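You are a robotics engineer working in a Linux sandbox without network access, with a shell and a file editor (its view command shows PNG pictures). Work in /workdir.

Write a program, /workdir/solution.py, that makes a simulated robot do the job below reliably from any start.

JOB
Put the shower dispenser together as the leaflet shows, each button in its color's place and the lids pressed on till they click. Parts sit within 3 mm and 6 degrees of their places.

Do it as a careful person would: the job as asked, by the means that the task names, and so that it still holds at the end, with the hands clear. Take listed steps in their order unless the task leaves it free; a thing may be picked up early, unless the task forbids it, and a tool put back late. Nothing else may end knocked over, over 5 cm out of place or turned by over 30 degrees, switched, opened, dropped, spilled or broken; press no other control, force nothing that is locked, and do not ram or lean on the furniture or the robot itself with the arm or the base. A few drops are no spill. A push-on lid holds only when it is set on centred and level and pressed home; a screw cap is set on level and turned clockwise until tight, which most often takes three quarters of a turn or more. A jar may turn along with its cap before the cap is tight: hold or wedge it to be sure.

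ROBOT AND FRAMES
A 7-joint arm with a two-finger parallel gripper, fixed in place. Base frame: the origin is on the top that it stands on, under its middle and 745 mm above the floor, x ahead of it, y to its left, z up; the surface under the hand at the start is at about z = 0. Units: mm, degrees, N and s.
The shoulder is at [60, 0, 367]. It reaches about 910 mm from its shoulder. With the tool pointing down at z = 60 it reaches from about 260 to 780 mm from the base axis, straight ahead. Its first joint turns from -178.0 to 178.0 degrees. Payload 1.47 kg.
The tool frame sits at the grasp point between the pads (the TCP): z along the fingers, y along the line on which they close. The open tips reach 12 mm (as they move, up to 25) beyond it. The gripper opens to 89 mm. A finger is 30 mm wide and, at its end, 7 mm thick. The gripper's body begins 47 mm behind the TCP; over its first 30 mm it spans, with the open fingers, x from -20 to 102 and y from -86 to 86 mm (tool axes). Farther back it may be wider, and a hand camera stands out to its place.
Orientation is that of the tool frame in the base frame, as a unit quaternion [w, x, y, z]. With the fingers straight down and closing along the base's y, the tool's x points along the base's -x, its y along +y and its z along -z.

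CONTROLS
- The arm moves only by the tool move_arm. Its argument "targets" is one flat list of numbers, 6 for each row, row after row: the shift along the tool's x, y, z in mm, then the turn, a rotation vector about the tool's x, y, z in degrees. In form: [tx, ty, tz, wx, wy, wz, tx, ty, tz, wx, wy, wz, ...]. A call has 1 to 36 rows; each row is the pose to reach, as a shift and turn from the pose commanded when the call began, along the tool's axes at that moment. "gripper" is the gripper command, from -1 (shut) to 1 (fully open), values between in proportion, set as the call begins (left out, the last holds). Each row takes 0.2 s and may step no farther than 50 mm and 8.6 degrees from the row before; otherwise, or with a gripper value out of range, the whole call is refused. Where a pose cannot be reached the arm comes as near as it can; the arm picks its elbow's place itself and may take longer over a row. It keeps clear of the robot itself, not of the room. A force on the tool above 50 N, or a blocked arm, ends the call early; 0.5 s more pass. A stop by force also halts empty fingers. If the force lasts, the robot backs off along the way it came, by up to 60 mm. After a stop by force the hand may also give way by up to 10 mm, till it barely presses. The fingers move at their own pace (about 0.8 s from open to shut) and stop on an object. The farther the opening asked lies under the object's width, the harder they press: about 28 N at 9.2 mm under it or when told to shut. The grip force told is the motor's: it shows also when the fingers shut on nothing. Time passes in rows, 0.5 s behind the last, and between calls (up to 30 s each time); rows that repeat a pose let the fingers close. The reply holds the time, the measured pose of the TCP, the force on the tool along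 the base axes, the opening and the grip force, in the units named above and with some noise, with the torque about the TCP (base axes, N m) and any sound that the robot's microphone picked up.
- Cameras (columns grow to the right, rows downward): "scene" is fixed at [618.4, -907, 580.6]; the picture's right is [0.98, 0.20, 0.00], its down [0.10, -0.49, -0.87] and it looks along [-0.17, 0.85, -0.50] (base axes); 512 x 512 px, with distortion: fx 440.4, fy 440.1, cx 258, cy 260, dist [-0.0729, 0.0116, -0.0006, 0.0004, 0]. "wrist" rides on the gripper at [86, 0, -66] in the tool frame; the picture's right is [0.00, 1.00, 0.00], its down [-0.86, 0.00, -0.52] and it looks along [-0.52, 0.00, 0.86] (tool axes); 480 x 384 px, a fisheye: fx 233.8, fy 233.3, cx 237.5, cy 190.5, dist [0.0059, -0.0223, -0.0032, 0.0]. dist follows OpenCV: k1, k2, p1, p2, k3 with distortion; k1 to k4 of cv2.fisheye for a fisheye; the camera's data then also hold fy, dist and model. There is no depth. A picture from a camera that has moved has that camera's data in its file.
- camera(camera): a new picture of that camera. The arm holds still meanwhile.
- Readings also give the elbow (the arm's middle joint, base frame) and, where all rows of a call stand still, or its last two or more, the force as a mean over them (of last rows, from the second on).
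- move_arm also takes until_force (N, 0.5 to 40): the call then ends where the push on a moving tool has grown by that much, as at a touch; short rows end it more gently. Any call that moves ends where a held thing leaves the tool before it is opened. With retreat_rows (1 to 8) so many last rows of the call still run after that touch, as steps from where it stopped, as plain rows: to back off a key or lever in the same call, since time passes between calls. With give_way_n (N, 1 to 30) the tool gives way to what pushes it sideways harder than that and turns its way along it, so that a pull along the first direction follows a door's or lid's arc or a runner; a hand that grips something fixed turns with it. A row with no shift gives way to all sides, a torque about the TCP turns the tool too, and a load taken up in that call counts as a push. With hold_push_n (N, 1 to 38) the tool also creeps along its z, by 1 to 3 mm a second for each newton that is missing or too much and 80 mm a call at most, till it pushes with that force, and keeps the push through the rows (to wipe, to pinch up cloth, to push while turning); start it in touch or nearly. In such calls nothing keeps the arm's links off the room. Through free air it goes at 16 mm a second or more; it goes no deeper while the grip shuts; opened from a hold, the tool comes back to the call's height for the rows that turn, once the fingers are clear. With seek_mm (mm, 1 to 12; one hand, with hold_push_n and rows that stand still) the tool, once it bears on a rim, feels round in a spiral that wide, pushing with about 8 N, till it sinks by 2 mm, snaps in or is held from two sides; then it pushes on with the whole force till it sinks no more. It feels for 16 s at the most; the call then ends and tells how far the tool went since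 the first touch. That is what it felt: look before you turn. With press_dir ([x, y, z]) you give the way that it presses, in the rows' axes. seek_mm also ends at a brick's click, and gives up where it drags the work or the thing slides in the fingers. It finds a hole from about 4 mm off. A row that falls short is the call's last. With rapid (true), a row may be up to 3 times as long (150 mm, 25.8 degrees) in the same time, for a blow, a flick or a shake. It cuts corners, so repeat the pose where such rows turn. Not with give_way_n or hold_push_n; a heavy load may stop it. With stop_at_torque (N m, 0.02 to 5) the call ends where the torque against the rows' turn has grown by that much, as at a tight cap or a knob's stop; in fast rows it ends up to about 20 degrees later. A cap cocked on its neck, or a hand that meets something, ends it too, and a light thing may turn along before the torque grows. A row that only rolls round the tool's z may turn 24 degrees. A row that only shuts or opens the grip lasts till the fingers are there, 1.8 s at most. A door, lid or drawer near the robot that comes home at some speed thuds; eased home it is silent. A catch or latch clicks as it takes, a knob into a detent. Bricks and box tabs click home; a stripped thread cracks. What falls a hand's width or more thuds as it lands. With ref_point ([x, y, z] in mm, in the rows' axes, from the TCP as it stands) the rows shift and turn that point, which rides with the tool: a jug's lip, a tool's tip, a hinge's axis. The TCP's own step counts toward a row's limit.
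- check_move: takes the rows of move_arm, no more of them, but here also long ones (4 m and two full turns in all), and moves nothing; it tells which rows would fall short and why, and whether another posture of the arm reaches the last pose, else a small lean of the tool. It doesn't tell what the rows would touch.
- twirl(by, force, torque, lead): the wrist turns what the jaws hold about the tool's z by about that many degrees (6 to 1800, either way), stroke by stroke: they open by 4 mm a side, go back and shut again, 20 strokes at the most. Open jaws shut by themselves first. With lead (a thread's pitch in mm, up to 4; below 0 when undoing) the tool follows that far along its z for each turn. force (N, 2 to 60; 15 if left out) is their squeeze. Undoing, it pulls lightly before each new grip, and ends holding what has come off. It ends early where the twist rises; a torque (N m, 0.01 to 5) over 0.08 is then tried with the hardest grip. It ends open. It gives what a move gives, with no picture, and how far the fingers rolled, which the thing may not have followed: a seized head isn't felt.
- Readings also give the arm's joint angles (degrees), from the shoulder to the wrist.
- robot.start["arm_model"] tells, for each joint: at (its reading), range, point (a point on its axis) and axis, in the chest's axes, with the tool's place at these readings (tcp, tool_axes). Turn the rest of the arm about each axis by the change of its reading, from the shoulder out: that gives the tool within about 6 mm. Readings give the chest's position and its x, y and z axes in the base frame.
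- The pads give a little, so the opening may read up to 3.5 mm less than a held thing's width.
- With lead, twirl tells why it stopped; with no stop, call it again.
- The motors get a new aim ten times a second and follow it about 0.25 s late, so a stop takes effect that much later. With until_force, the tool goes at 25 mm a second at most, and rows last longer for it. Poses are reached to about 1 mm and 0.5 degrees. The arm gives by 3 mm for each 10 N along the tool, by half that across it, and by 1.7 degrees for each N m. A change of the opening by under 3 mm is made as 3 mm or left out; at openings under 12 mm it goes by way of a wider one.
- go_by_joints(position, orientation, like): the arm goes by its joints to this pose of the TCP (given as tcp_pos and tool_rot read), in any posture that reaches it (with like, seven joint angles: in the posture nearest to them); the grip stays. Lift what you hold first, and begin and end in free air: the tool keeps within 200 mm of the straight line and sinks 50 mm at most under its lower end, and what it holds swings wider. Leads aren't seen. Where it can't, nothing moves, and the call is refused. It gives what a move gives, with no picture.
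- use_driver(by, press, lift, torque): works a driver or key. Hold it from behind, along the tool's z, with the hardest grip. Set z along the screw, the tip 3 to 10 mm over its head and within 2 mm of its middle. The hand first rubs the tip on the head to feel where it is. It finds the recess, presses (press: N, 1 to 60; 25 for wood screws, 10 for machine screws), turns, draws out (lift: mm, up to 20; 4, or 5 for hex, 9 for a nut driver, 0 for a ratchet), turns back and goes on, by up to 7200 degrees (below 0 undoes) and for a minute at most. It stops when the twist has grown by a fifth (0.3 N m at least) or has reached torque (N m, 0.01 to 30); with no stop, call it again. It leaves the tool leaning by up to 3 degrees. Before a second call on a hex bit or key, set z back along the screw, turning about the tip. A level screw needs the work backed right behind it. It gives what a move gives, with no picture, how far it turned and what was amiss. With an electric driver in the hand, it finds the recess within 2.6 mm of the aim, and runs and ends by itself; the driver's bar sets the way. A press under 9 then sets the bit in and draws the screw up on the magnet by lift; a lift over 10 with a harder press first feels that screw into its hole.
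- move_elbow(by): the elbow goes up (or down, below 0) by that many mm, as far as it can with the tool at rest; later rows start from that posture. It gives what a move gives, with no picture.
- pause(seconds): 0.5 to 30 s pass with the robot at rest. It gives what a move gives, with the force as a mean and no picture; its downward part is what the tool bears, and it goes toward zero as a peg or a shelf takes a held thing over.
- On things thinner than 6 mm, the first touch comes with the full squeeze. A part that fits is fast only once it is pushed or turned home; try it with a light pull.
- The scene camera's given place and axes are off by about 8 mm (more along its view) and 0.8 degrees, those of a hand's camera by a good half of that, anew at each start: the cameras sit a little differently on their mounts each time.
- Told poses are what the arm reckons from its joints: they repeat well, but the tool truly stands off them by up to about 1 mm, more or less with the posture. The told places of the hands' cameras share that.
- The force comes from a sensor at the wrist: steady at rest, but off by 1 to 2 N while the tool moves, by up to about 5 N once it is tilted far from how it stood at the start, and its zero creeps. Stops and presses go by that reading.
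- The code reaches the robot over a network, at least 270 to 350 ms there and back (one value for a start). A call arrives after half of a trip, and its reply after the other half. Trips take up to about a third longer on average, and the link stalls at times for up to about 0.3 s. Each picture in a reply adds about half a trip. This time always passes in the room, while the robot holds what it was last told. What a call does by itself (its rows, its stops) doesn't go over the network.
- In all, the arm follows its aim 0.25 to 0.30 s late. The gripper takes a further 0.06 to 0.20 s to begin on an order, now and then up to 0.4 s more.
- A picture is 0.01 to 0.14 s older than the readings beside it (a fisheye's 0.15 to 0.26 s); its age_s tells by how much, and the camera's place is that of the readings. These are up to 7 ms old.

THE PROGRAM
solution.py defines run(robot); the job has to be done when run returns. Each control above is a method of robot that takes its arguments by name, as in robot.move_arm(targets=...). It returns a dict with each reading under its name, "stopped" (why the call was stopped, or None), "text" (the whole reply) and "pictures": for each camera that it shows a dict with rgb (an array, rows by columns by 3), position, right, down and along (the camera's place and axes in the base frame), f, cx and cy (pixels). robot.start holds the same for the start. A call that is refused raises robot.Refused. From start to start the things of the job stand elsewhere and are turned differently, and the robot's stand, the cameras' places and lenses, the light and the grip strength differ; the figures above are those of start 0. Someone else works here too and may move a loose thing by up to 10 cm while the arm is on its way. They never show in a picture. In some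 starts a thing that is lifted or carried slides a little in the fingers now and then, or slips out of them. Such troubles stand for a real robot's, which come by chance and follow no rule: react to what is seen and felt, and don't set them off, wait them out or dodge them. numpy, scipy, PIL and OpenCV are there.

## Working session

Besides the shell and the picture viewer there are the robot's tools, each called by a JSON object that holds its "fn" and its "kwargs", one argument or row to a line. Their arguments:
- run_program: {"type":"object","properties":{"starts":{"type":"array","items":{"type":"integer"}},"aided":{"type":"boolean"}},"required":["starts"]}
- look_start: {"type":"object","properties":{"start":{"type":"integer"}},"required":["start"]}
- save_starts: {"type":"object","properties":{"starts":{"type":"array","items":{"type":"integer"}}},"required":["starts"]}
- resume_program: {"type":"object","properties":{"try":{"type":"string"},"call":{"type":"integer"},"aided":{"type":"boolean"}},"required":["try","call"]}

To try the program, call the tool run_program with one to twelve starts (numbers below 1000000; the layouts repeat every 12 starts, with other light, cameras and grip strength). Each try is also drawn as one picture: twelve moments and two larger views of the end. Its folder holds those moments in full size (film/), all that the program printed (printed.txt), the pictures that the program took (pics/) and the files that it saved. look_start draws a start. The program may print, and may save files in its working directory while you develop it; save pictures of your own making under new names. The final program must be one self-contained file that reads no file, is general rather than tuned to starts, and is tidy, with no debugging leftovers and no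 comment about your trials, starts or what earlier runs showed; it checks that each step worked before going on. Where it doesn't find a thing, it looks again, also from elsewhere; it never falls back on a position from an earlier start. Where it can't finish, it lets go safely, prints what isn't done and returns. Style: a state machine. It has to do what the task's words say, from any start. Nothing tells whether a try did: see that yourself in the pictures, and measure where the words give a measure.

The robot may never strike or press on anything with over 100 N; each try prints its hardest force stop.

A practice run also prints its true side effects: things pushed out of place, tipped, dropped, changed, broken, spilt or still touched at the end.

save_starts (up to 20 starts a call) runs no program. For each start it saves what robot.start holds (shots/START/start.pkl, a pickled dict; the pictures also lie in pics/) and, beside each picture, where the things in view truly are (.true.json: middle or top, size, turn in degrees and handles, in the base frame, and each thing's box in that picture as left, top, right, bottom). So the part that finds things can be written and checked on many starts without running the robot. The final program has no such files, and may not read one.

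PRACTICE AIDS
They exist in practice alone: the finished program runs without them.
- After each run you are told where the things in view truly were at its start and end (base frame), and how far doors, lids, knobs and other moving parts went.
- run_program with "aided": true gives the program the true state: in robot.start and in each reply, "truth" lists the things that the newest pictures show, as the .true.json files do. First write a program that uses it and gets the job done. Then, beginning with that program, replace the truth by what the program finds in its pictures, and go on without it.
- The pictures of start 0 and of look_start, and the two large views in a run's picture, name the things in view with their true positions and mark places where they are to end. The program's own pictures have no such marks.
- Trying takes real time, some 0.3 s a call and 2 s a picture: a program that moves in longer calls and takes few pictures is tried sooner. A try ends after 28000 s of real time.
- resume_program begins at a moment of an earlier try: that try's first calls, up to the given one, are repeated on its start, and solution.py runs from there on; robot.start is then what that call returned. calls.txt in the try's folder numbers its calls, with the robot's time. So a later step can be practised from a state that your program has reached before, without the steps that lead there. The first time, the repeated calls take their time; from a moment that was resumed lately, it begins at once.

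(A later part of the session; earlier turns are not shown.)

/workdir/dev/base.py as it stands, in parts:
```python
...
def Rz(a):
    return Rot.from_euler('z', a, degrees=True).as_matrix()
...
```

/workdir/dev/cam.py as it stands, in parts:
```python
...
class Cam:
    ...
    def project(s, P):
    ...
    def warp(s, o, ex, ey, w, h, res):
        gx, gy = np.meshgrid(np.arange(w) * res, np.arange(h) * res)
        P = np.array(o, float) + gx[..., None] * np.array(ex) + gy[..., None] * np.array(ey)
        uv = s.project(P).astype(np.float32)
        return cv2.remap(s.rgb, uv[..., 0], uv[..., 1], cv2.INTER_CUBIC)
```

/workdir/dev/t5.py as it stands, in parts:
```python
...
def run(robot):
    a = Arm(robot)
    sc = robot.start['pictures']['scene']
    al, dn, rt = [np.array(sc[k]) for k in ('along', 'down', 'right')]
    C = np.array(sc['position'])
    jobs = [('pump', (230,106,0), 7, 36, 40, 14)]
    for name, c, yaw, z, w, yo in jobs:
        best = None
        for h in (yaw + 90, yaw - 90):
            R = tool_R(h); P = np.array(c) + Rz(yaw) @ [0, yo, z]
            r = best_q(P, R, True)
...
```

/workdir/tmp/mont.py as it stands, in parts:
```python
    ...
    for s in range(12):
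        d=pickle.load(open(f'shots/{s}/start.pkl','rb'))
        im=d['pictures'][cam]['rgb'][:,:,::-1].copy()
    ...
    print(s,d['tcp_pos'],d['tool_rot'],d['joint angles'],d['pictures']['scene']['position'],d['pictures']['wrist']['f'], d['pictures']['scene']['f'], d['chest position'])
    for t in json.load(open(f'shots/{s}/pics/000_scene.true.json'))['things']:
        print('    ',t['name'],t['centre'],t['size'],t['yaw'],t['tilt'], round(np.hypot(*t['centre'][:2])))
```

View /workdir/tmp/a_pump.png

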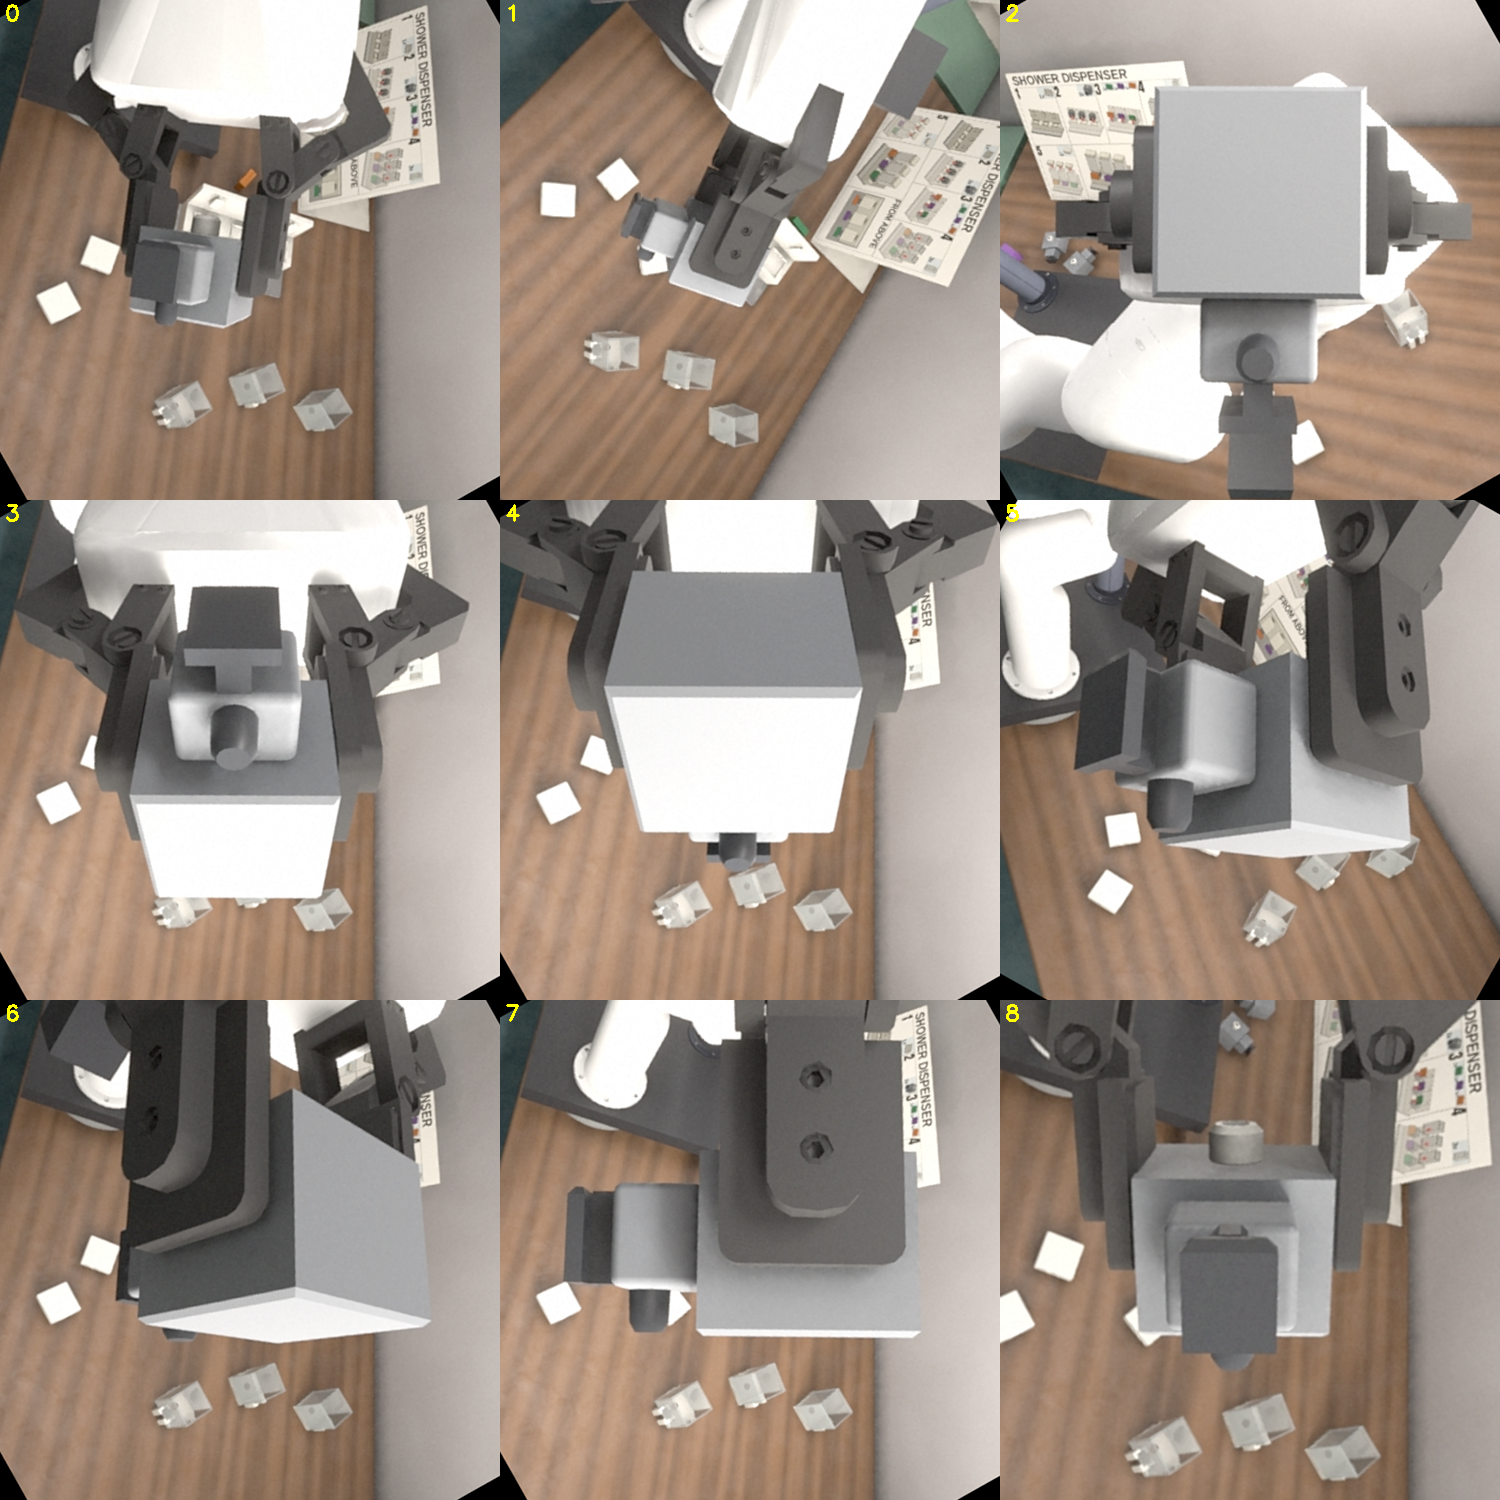

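```bash
cd /workdir; cat > tmp/l.py <<'E'
import sys; sys.path.insert(0,'dev')
from cam import *
import pickle,json
ims=[]
for s in range(12):
    d=pickle.load(open(f'shots/{s}/start.pkl','rb'))
    c=Cam(d['pictures']['scene'])
    im=c.warp([-700,1150,0],[1,0,0],[0,-1,0],380,460,5)[:,:,::-1].copy()
    w=Cam(d['pictures']['wrist']).warp([-700,1150,0],[1,0,0],[0,-1,0],380,460,5)[:,:,::-1]
    m=im.sum(2)==0; im[m]=w[m]
    im=(255*(im/255.)**0.7).astype(np.uint8)
    f=lambda x,y:(int((x+700)/5),int((1150-y)/5))
    cv2.rectangle(im,f(-135,-135),f(145,205),(0,0,255),1); cv2.circle(im,f(60,0),80,(0,255,255),1);cv2.circle(im,f(60,0),160,(0,255,255),1)
    cv2.drawMarker(im,f(*d['tcp_pos'][:2]),(255,0,0),0,10,2)
    for t in json.load(open(f'shots/{s}/pics/000_scene.true.json'))['things']: cv2.circle(im,f(*t['centre'][:2]),2,(255,0,255),-1)
    cv2.putText(im,str(s),(5,20),0,.7,(0,255,255),2)
    ims.append(im)
cv2.imwrite('tmp/a.png',np.vstack([np.hstack(ims[i:i+4]) for i in (0,4,8)]))
E
python3 tmp/l.py
```

```text
(no output)
```

View /workdir/tmp/a.png

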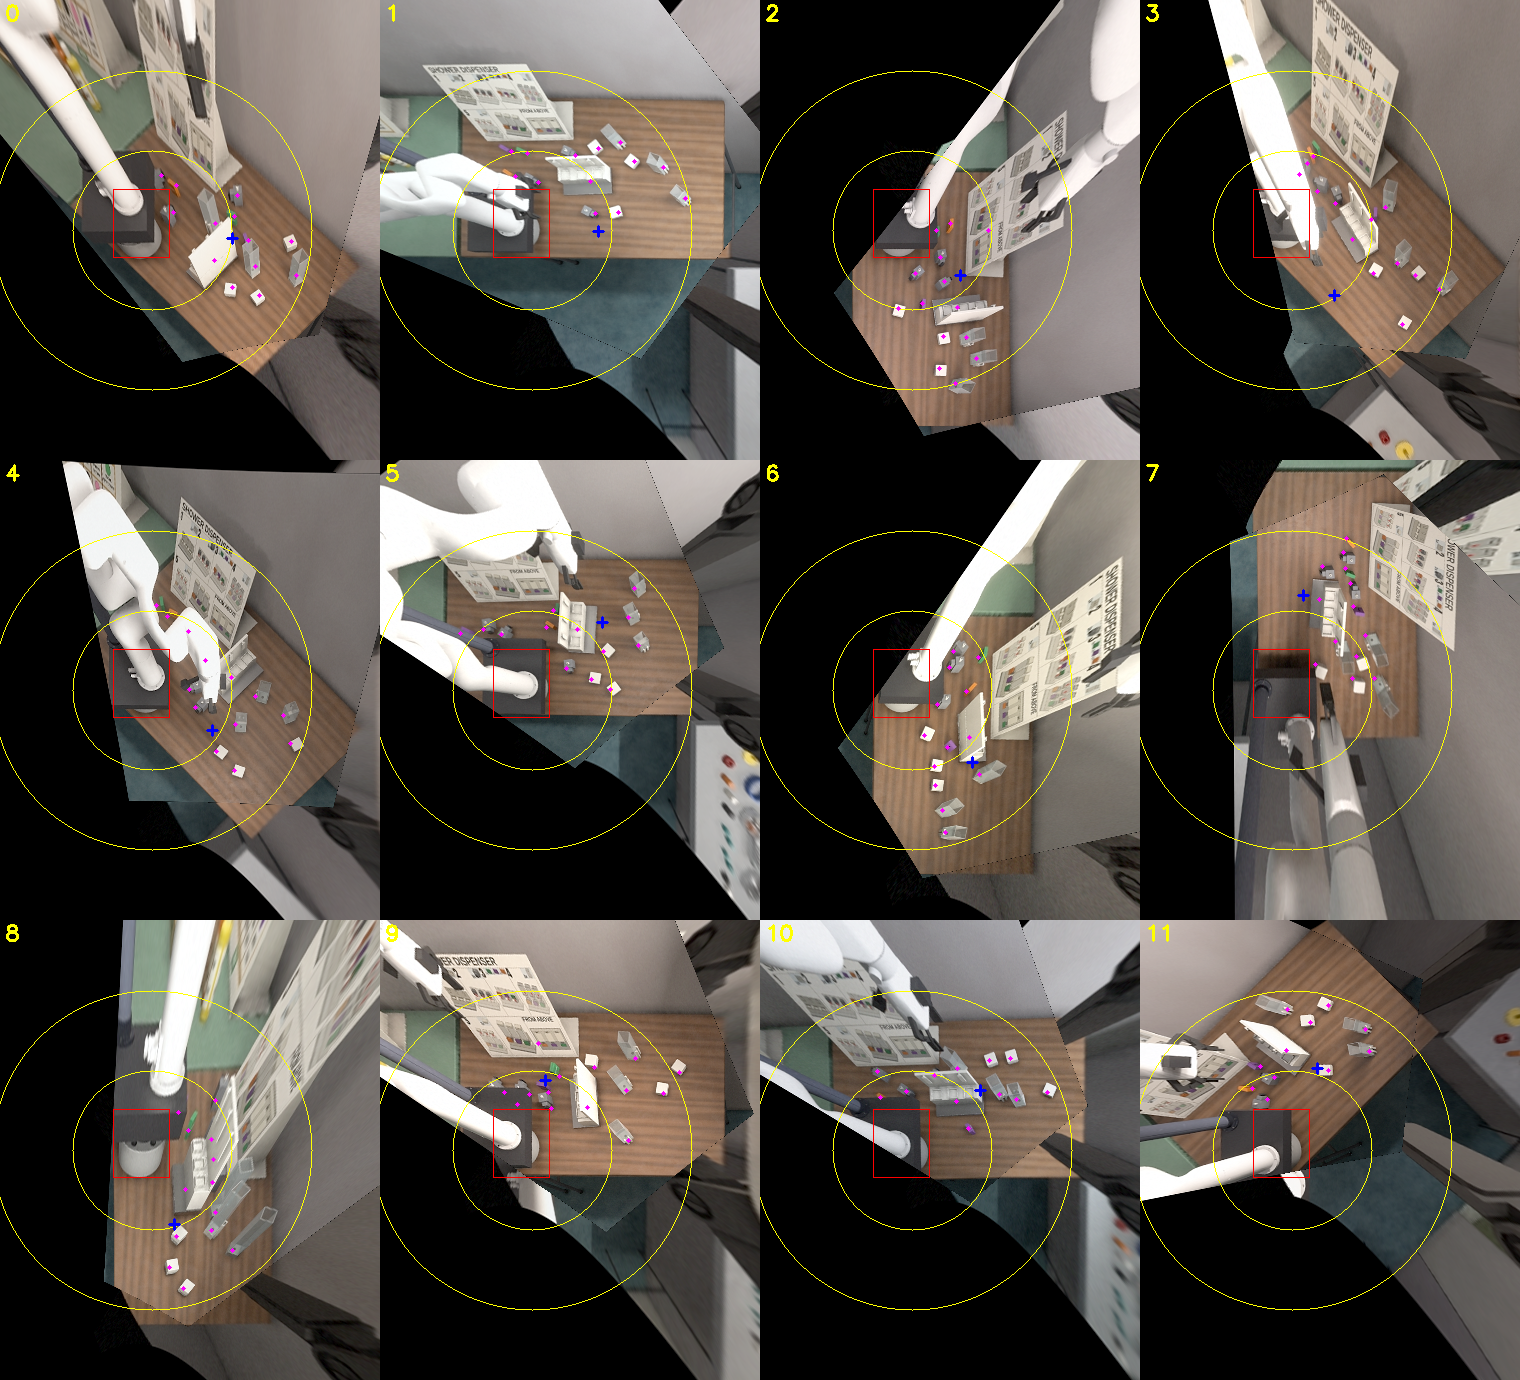

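```bash
cd /workdir; cat > tmp/l.py <<'E'
import sys; sys.path.insert(0,'dev')
from cam import *
from base import Rz
import pickle
R=Rz(88);S=np.array([287,301,0.])
def g(k,o,ex,ey,w,h,res=0.25):
    c=Cam(pickle.load(open(f'runs/006_start5/stand{k}.pkl','rb'))['pictures']['wrist'])
    im=c.warp(S+R@o,R@ex,R@ey,int(w/res),int(h/res),res)[:,:,::-1].copy()
    im=np.clip((im.astype(float)-90)*1.7,0,255).astype(np.uint8)
    return im
a=[g(0,[-50,70,45],[1,0,0],[0,-1,0],100,100),g(12,[-50,70,120],[1,0,0],[0,-1,0],100,100),g(7,[-50,42,135],[1,0,0],[0,0,-1],100,100),g(13,[-50,70,120],[1,0,0],[0,-1,0],100,100)]
b=[g(8,[-76,70,135],[0,-1,0],[0,0,-1],100,100),g(8,[-113,70,80],[0,-1,0],[0,0,-1],100,100),g(6,[30,70,45],[1,0,0],[0,-1,0],100,100),g(11,[30,42,135],[1,0,0],[0,0,-1],100,100)]
cv2.imwrite('tmp/a.png',np.vstack([np.hstack(a),np.hstack(b)]))
E
python3 tmp/l.py
```

```text
(no output)
```

View /workdir/tmp/a.png

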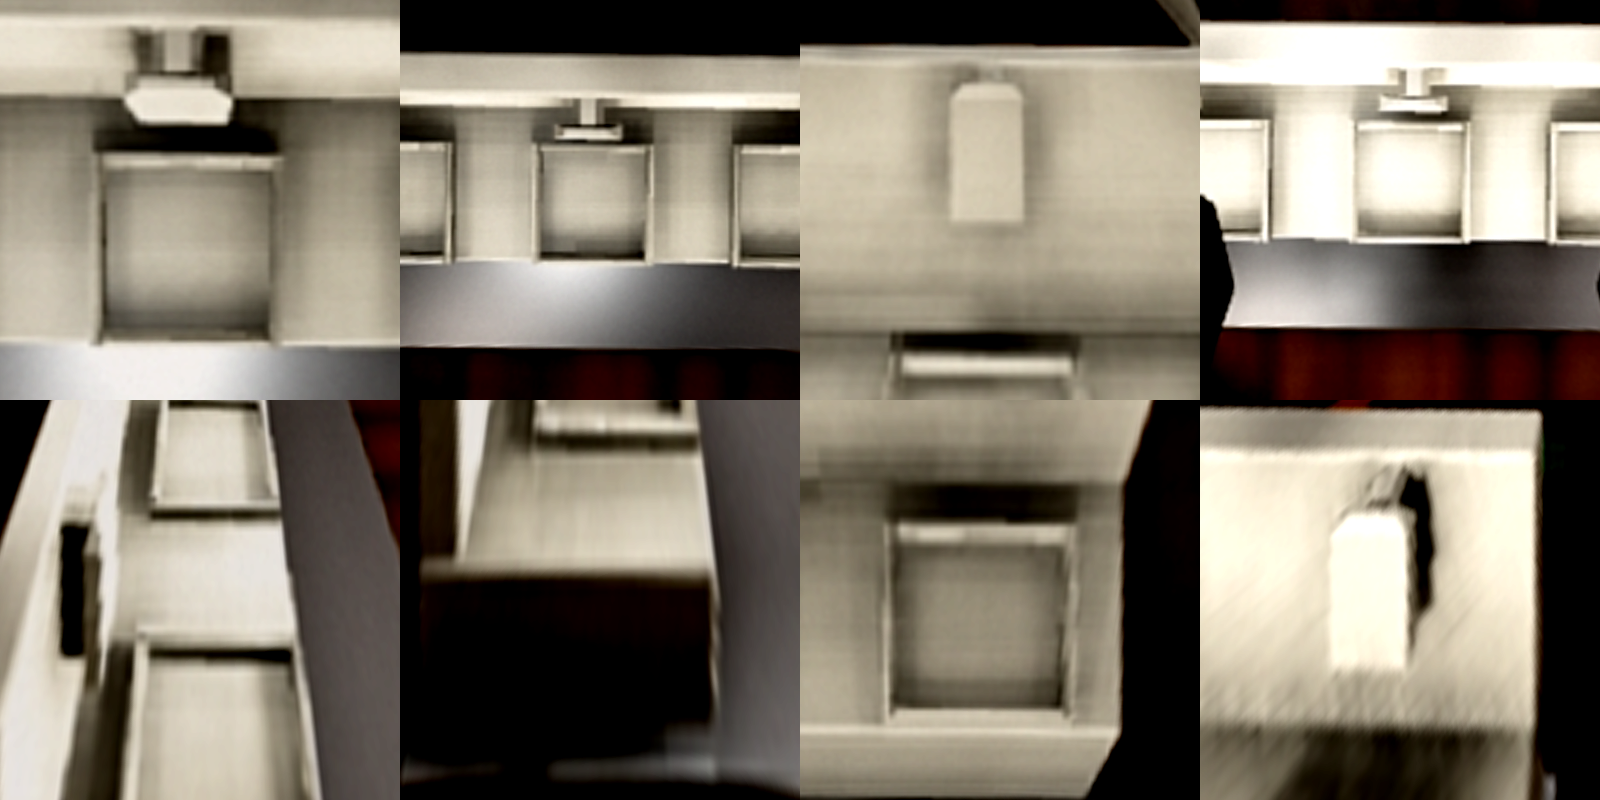

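```bash
cd /workdir; mkdir -p src; cat > src/a_geom.py <<'E'
import itertools

import cv2
import numpy as np
from scipy.spatial import cKDTree
from scipy.spatial.transform import Rotation

# ---------------------------------------------------------------- geometry

X, Y, Z = np.eye(3)


def rot(axis, degrees):
    """Rotation matrices about a coordinate axis (0, 1 or 2)."""
    angle = np.radians(np.asarray(degrees, float))
    i, j = (axis + 1) % 3, (axis + 2) % 3
    R = np.zeros(angle.shape + (3, 3))
    R[..., axis, axis] = 1
    R[..., i, i] = R[..., j, j] = np.cos(angle)
    R[..., j, i] = np.sin(angle)
    R[..., i, j] = -np.sin(angle)
    return R


def turn(vector):
    return Rotation.from_rotvec(vector, degrees=True).as_matrix()


def turn_vector(R):
    return Rotation.from_matrix(R).as_rotvec(degrees=True)


def wrap(degrees):
    return (np.asarray(degrees) + 180.0) % 360.0 - 180.0


def norm(v):
    return np.linalg.norm(v, axis=-1)


def unit(v):
    return v / (norm(v)[..., None] + 1e-12)


class Pose:
    """A rigid placement: a position in mm and a rotation matrix."""

    def __init__(self, p=(0, 0, 0), R=np.eye(3)):
        self.p = np.array(p, float)
        self.R = np.array(R, float)

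    @staticmethod
    def flat(x, y, yaw, z=0.0):
        return Pose((x, y, z), rot(2, yaw))

    def __matmul__(self, other):
        return Pose(self.p + self.R @ other.p, self.R @ other.R)

    def inv(self):
        return Pose(-self.R.T @ self.p, self.R.T)

    def to_world(self, points):
        return np.asarray(points, float) @ self.R.T + self.p

    def to_local(self, points):
        return (np.asarray(points, float) - self.p) @ self.R

    def shifted(self, shift):
        return Pose(self.p + shift, self.R)

    def nudged(self, twist):
        """The pose after a shift and a turn along its own axes."""
        return self @ Pose(twist[:3], turn(twist[3:]))

    def twist_to(self, other):
        step = self.inv() @ other
        return np.concatenate([step.p, turn_vector(step.R)])

    def gap(self, other):
        """Distance in mm and angle in degrees to another pose."""
        twist = self.twist_to(other)
        return norm(twist[:3]), norm(twist[3:])

    @property
    def yaw(self):
        return np.degrees(np.arctan2(self.R[1, 0], self.R[0, 0]))


def box_distance(points, boxes):
    """Signed distance of points to the nearest of some boxes (rows of x0, x1, y0, y1, z0, z1)."""
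    lo, hi = boxes[:, 0:6:2], boxes[:, 1:6:2]
    out = np.abs(points[..., None, :] - (lo + hi) / 2) - (hi - lo) / 2
    return (norm(np.maximum(out, 0)) + np.minimum(out.max(-1), 0)).min(-1)


def sight_blocked(points, eye, boxes, grow):
    """Whether the lines from points to an eye cross any of the boxes, grown by some mm."""
    way = (eye - points)[:, None, :]
    way = np.where(np.abs(way) < 1e-9, 1e-9, way)
    a = (boxes[:, 0:6:2] - grow - points[:, None, :]) / way
    b = (boxes[:, 1:6:2] + grow - points[:, None, :]) / way
    enter, leave = np.minimum(a, b).max(-1), np.maximum(a, b).min(-1)
    return ((enter < leave) & (leave > 0) & (enter < 1)).any(-1)


def box_corners(box):
    return np.array(list(itertools.product(box[0:2], box[2:4], box[4:6])), float)


def grid(*axes):
    return np.stack(np.meshgrid(*axes, indexing="ij"), -1).reshape(-1, len(axes))
E
cat > tmp/dims.py <<'E'
"""offline: fit dimensions of box models"""
import sys; sys.path.insert(0,'src'); sys.path.insert(0,'dev')
from a_geom import *
from cam import Cam
import pickle
np.set_printoptions(precision=2,suppress=True,linewidth=160)
def edge_samples(boxes,tones,step=3.0):
    out=[]
    for bi,b in enumerate(boxes):
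        lo,hi=b[0:6:2],b[1:6:2]
        for ax in range(3):
            i,j=(ax+1)%3,(ax+2)%3
            L=hi[ax]-lo[ax]; n=int((L-2*b[6]-2)/step)+1
            if L<3.5: continue
            for si in (0,1):
                for sj in (0,1):
                    for t in (np.arange(n)-(n-1)/2)*step/L+.5:
                        u=np.zeros(3);u[ax]=t;u[i]=si;u[j]=sj
                        n1=np.eye(3)[i]*(2*si-1);n2=np.eye(3)[j]*(2*sj-1);p=lo+u*(hi-lo)
                        oth=[k for k in range(len(boxes)) if k!=bi and tones[k]==tones[bi]]
                        if oth and (box_distance(p+0.7*np.array([n1-n2,n2-n1,n1+n2]),boxes[oth])<0).any(): continue
                        out.append((bi,u,np.eye(3)[ax],n1,n2))
    return [np.array(x) for x in zip(*out)]
def pts(boxes,S,eye):
    bi,u,t,n1,n2=S
    b=boxes[bi];p=b[:,0:6:2]+u*(b[:,1:6:2]-b[:,0:6:2]);r=b[:,6:7]
    v=unit(eye-p);a=(v*n1).sum(1);c=(v*n2).sum(1);sil=a*c<0
    n=np.where(sil[:,None],unit(n1*np.abs(c)[:,None]+n2*np.abs(a)[:,None]),(n1+n2)*.7071)
    return p+r*(n-n1-n2),p,sil,(a>0)|(c>0)
def search(img,uv,nrm,reach):
    s=np.arange(-reach-2,reach+2.01,.25);tg=nrm[:,::-1]*[1,-1]
    prof=0
    for k in (-1,0,1):
        q=(uv[:,None]+nrm[:,None]*s[None,:,None]+tg[:,None]*k).astype(np.float32)
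        prof=prof+cv2.remap(img,q[...,0],q[...,1],cv2.INTER_CUBIC)/3
    d=prof[:,4:]-prof[:,:-4];g=norm(d);s=s[2:-2]
    pk=(g[:,1:-1]>=g[:,:-2])&(g[:,1:-1]>g[:,2:])&(np.abs(s[1:-1])<=reach)
    sc=np.where(pk,g[:,1:-1]*np.exp(-.5*(s[1:-1]/reach*1.5)**2),0)
    k=sc.argmax(1)+1;r=np.arange(len(uv))
    w=np.clip(k[:,None]+np.arange(-5,6),0,len(s)-1);gw=np.maximum(g[r[:,None],w]-.5*g[r,k][:,None],0)
    off=(gw*s[w]).sum(1)/(gw.sum(1)+1e-9)
    return off,np.where(sc.max(1)>0,g[r,k],0),np.sign(d[r,k].sum(1))
def fingers(w):
    return np.array([[-16,16,s*(w/2) if s>0 else -w/2-16,w/2+16 if s>0 else -w/2,-50,26-13*(w/89)**2] for s in (1,-1)]+[[-20,34,-90,90,-150,-38]])
def solve(build,tones,par,fixed,cams,poses,mount_sig,view_sig,pose_sig,name,reaches=(6,4,3,2,1.5,1.5),gamma=1,hand=None,skip=None,minG=8,crop=None):
    """poses: part pose per cam (world). shared twist + per-view twist"""
    names=[k for k in par if k not in fixed];nd=len(names);nv=len(cams)
    x=np.zeros(nd+13+6*nv);sig=np.concatenate([np.full(nd,3.),mount_sig,pose_sig,[1.]]+[view_sig]*nv)
    B=lambda x:np.array(build(**{**par,**{k:par[k]+x[i] for i,k in enumerate(names)}}),float)
    S=edge_samples(B(x),tones)
    base=[Pose(c.pos,c.M.T) for c in cams]
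    imgs=[cv2.GaussianBlur((255*(c.rgb/255.)**gamma).astype(np.float32),(0,0),.5) for c in cams]
    def proj(x,v,S):
        cp=base[v].nudged(x[nd:nd+6]);pp=poses[v].nudged(x[nd+6:nd+12]).nudged(x[nd+13+6*v:nd+19+6*v])
        c=cams[v];c.pos=cp.p;c.M=cp.R.T;eye=pp.to_local(cp.p)
        p,p0,sil,face=pts(B(x),S,eye)
        return c.project(pp.to_world(p)),c.project(pp.to_world(p+S[2]*.5)),p0,eye,face,pp,sil
    for reach in reaches:
        obs=[]
        for v in range(nv):
            uv,uv2,p0,eye,face,pp,sil=proj(x,v,S);h,w=imgs[v].shape[:2]
            ok=face&~sight_blocked(p0,eye,B(x),-.15)&(uv>8).all(1)&(uv<[w-8,h-8]).all(1)&(norm(uv2-uv)>.15)
            if cams[v].fish: ok&=norm(uv-[cams[v].cx,cams[v].cy])<235
            if hand is not None:
                T,bx=hand[v];ok&=~sight_blocked(T.to_local(pp.to_world(p0)),T.to_local(cams[v].pos),bx,.5)
            t=unit(uv2-uv);n=t[:,::-1]*[1,-1]
            idx=np.where(ok)[0];d=uv[idx][:,None]-uv[idx][None];dn=np.abs((d*n[idx][:,None]).sum(-1));dt=np.abs((d*t[idx][:,None]).sum(-1))
            same=(S[0][idx][:,None]==S[0][idx][None])&(S[3][idx]@S[3][idx].T>.9)&(S[4][idx]@S[4][idx].T>.9)
            ok[idx[((dn<3)&(dt<4)&~same).any(1)]]=False
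            if skip: ok&=~skip(p0,S,sil)
            off,g,pol=search(imgs[v],uv[ok],n[ok],reach);good=g>minG
            Sv=[a[ok][good] for a in S];obs.append((Sv,(uv[ok]+n[ok]*off[:,None])[good],n[ok][good],np.minimum(g[good]/30,1),pol[good]))
        def res(x,vs=range(nv)): return [((proj(x,v,obs[v][0])[0]-obs[v][1])*obs[v][2]).sum(1)-x[nd+12]*obs[v][4] for v in vs]
        for it in range(2):
            rl=res(x);r=np.concatenate(rl);J=np.zeros((len(r),len(x)));st=np.cumsum([0]+[len(a) for a in rl])
            for k in range(len(x)):
                e=x.copy();e[k]+=.01
                if k<nd+13: J[:,k]=(np.concatenate(res(e))-r)/.01
                else: v=(k-nd-13)//6;J[st[v]:st[v+1],k]=(res(e,[v])[0]-rl[v])/.01
            w=np.concatenate([o[3] for o in obs])/(1+(r/(reach/3))**2)**2/.7**2
            H=J.T@(J*w[:,None])+np.diag(1/sig**2);x-=np.linalg.solve(H,J.T@(w*r)+x/sig**2)
    sd=np.sqrt(np.diag(np.linalg.inv(H)))
    print(name,'rms',np.sqrt((w*r*r).sum()/w.sum()).round(3),'bias',x[nd+12].round(2),'mount',x[nd:nd+6],'pose',x[nd+6:nd+12])
    print('  '.join('%s=%.2f(%.2f)'%(k,par[k]+x[i],sd[i]) for i,k in enumerate(names)))
    ims=[]
    for v in range(nv):
        uv=proj(x,v,obs[v][0])[0];r=res(x,[v])[0]
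        if not len(uv): continue
        c=(uv.min(0)+uv.max(0))/2;k=480/(np.ptp(uv,axis=0).max()+20);A=np.array([[k,0,250-k*c[0]],[0,k,250-k*c[1]]])
        im=cv2.warpAffine(cams[v].rgb[:,:,::-1].copy(),A,(500,500),flags=cv2.INTER_CUBIC)
        for p,e in zip(uv*k+A[:,2],r): cv2.circle(im,(int(p[0]*16),int(p[1]*16)),20,(0,200,0) if abs(e)<.5 else (0,0,255),-1,cv2.LINE_AA,4)
        ims.append(im)
    for v in range(nv): cams[v].pos=base[v].p;cams[v].M=base[v].R.T
    return x,ims,x[nd+13:].reshape(-1,6)
def mont(ims,f,n=3):
    ims=list(ims)
    while len(ims)%n: ims.append(ims[0]*0)
    cv2.imwrite(f,np.vstack([np.hstack(ims[i:i+n]) for i in range(0,len(ims),n)]))
E
cat > tmp/d_stand.py <<'E'
from dims import *
def build(pw,pd,ph,sw,sf,sh,ww,wf,wb,wh,pitch,rw,rf,rt,r0,r1,sy,so,rh,rad,prad):
    b=[[-pw,pw,-pd,pd,0,ph,prad],[-sw,sw,sf,wf+1,ph,sh,0],[-ww,ww,wf,wb,ph,wh,rad]]
    for x in (-pitch,0,pitch):
        b+=[[x-rw,x+rw,rf,rf+rt,r0,r1,0],[x-4,x+4,rf+1,wf+1,r0,r1,0]]
        b+=[[x-so,x+so,sy-so,sy-so+2,sh-1,rh,0],[x-so,x+so,sy+so-2,sy+so,sh-1,rh,0],[x-so,x-so+2,sy-so,sy+so,sh-1,rh,0],[x+so-2,x+so,sy-so,sy+so,sh-1,rh,0]]
    return b
par=dict(pw=120,pd=65,ph=6,sw=113,sf=-10,sh=44,ww=113,wf=51,wb=61,wh=122,pitch=76,rw=9,rf=42,rt=3.5,r0=78,r1=112,sy=14,so=22.5,rh=49,rad=1,prad=1)
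cams=[Cam(pickle.load(open(f'runs/006_start5/stand{k}.pkl','rb'))['pictures']['wrist']) for k in range(16)]
d=pickle.load(open('shots/5/start.pkl','rb'));c=Cam(d['pictures']['wrist'])
M=Pose(d['tcp_pos'],np.diag([-1.,1,-1])).inv()@Pose(c.pos,c.M.T);print(M.p,M.R)
hand=[(Pose(c.pos,c.M.T)@M.inv(),fingers(89)) for c in cams]
for gamma in (1,2.2):
  x,ims,vs=solve(build,[0]+[1]*20,par,['rt'],cams,[Pose.flat(287,301,88)]*16,[5,5,5,.5,.5,.5],[.3,.3,.3,.03,.03,.03],[2,2,1,.05,.05,1],'stand',hand=hand,gamma=gamma,reaches=(10,8,6,4,3,2,1.5,1.5))
  if gamma==1: mont([ims[k] for k in (0,5,7,8,10,13)],'tmp/a.png'); print(vs[:,:3].T)
E
PYTHONPATH=tmp python3 tmp/d_stand.py
```

```text
Traceback (most recent call last):
  File "/workdir/tmp/d_stand.py", line 1, in <module>
    from dims import *
  File "/workdir/tmp/dims.py", line 3, in <module>
    from a_geom import *
  File "/workdir/src/a_geom.py", line 3, in <module>
    import cv2
ModuleNotFoundError: No module named 'cv2'
```

View /workdir/tmp/a.png

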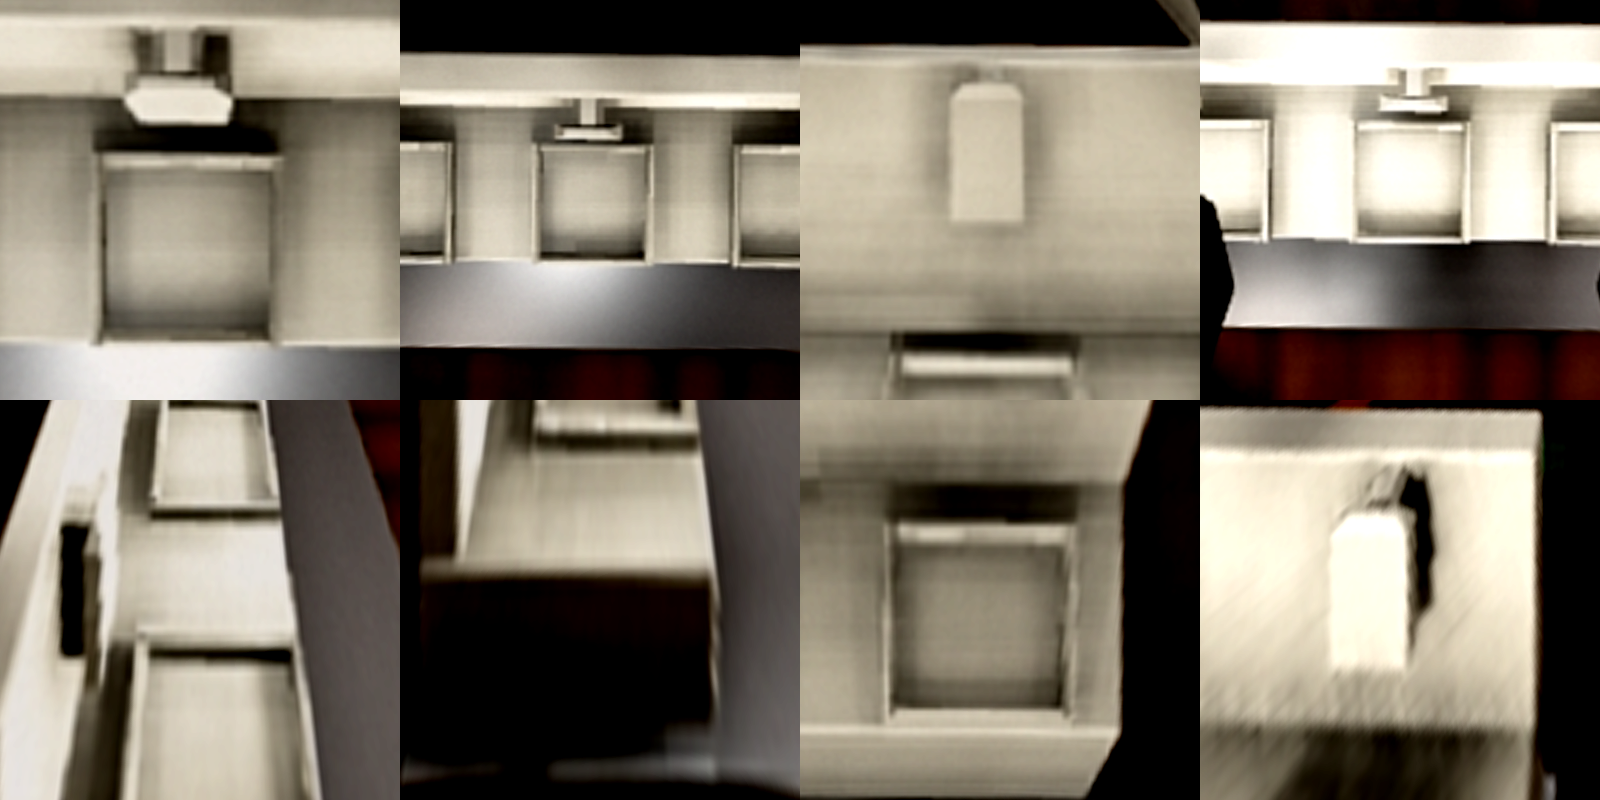

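```bash
cd /workdir; time python3 tmp/d_stand.py
```

```text
[ 86.3   0.2 -67.2] [[ 0.   -0.86 -0.52]
 [ 1.    0.    0.  ]
 [-0.   -0.52  0.86]]
stand rms 0.187 bias 0.8 mount [-3.26  3.43 -6.   -0.14 -0.   -0.14] pose [-0.22  0.69  2.34  0.01  0.01 -0.41]
pw=117.62(0.22)  pd=63.78(1.13)  ph=12.28(0.46)  sw=113.77(0.18)  sf=-12.31(1.12)  sh=47.45(0.37)  ww=115.13(0.31)  wf=52.05(1.13)  wb=59.91(1.13)  wh=120.16(0.47)  pitch=78.43(0.28)  rw=8.85(0.16)  rf=44.66(1.12)  r0=81.44(0.53)  r1=110.73(0.56)  sy=14.00(3.00)  so=22.50(3.00)  rh=49.00(3.00)  rad=1.65(0.70)  prad=3.74(0.47)
[[ 0.16 -0.11  0.27  0.15 -0.05 -0.26 -0.02 -0.22 -0.18 -0.06 -0.11 -0.01  0.01  0.16  0.26  0.01]
 [-0.03 -0.25  0.03 -0.15  0.06  0.13 -0.1   0.14 -0.18 -0.05  0.13  0.02  0.09  0.02  0.15  0.01]
 [ 0.16 -0.02  0.04  0.06  0.17  0.02  0.03  0.13  0.11 -0.   -0.01 -0.01 -0.12  0.12 -0.26 -0.2 ]]
stand rms 0.188 bias 0.97 mount [-3.3   1.85 -4.19 -0.42  0.01 -0.25] pose [-0.21  0.51  3.07  0.02 -0.04 -0.26]
pw=115.83(0.29)  pd=62.49(1.13)  ph=10.73(0.55)  sw=113.15(0.20)  sf=-11.11(1.12)  sh=45.10(0.43)  ww=115.04(0.49)  wf=53.01(1.18)  wb=57.64(1.17)  wh=135.67(0.66)  pitch=78.04(0.35)  rw=8.30(0.15)  rf=43.09(1.13)  r0=79.50(0.56)  r1=110.13(0.58)  sy=14.00(3.00)  so=22.50(3.00)  rh=49.00(3.00)  rad=3.32(1.70)  prad=2.02(0.61)
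real	0m18.749s
user	0m35.723s
sys	0m0.527s
```

View /workdir/tmp/a.png

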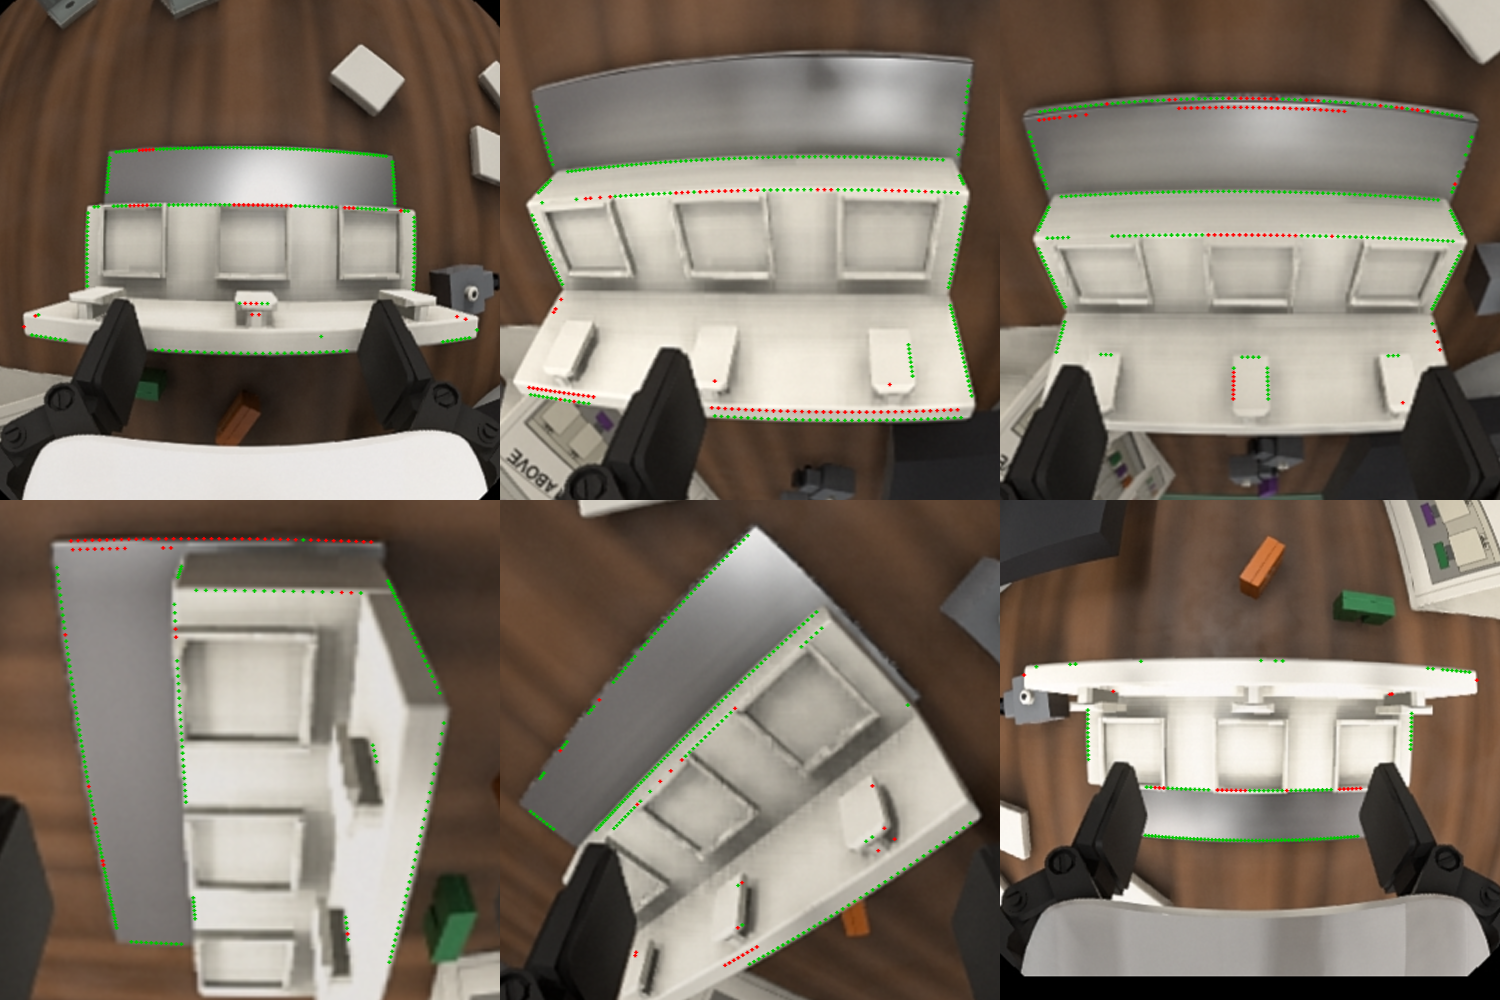

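```bash
cd /workdir; export OMP_NUM_THREADS=1 OPENBLAS_NUM_THREADS=1; sed -i 's/^for gamma in (1,2.2):/par.update(pitch=78,sw=114,ww=114,sf=-11,sh=46,rh=51,wf=51,wb=61)\nfor gamma in (1,):/; s/\[.rt.\],cams/["rt","pw","pd","wh"],cams/; s/\[2,2,1,.05,.05,1\]/[2,2,.1,.05,.05,1]/' tmp/d_stand.py; sed -i 's/def solve(build,tones,par,fixed,cams,poses,mount_sig,view_sig,pose_sig,name,/def solve(build,tones,par,fixed,cams,poses,mount_sig,view_sig,pose_sig,name,free_below=3.5,close=3,/; s/    for reach in reaches:/    for reach in reaches:\n        sig[:nd]=3 if reach<free_below else .05; sig[nd+12]=.01 if reach>free_below else 1/; s/(dn<3)/(dn<close)/' tmp/dims.py; sed -i 's/reaches=(10,8,6,4,3,2,1.5,1.5)/close=1.5,reaches=(12,10,8,6,4,3,3,2,2,1.5,1.5)/' tmp/d_stand.py;  python3 tmp/d_stand.py
```

```text
[ 86.3   0.2 -67.2] [[ 0.   -0.86 -0.52]
 [ 1.    0.    0.  ]
 [-0.   -0.52  0.86]]
stand rms 0.22 bias 0.82 mount [-3.15  3.71 -5.26 -0.05 -0.03 -0.15] pose [-0.19  0.11  0.03  0.11 -0.02 -0.39]
ph=13.65(0.16)  sw=113.71(0.10)  sf=-11.41(0.06)  sh=49.11(0.12)  ww=114.37(0.12)  wf=50.04(0.10)  wb=60.82(0.12)  pitch=77.90(0.07)  rw=8.32(0.07)  rf=39.29(0.10)  r0=86.46(0.20)  r1=117.85(0.20)  sy=11.63(0.06)  so=22.58(0.03)  rh=56.08(0.11)  rad=2.06(0.24)  prad=8.46(0.29)
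[[ 0.1  -0.21  0.26  0.16 -0.07 -0.05 -0.06 -0.27 -0.32  0.08  0.02  0.    0.05  0.18  0.21 -0.08]
 [ 0.   -0.23 -0.06 -0.12  0.08  0.24 -0.09  0.14 -0.21 -0.17  0.04 -0.09  0.15  0.19  0.12  0.  ]
 [-0.02  0.03 -0.12 -0.1   0.29  0.17  0.17  0.08  0.08 -0.09  0.26  0.1  -0.06  0.03 -0.52 -0.07]]
```

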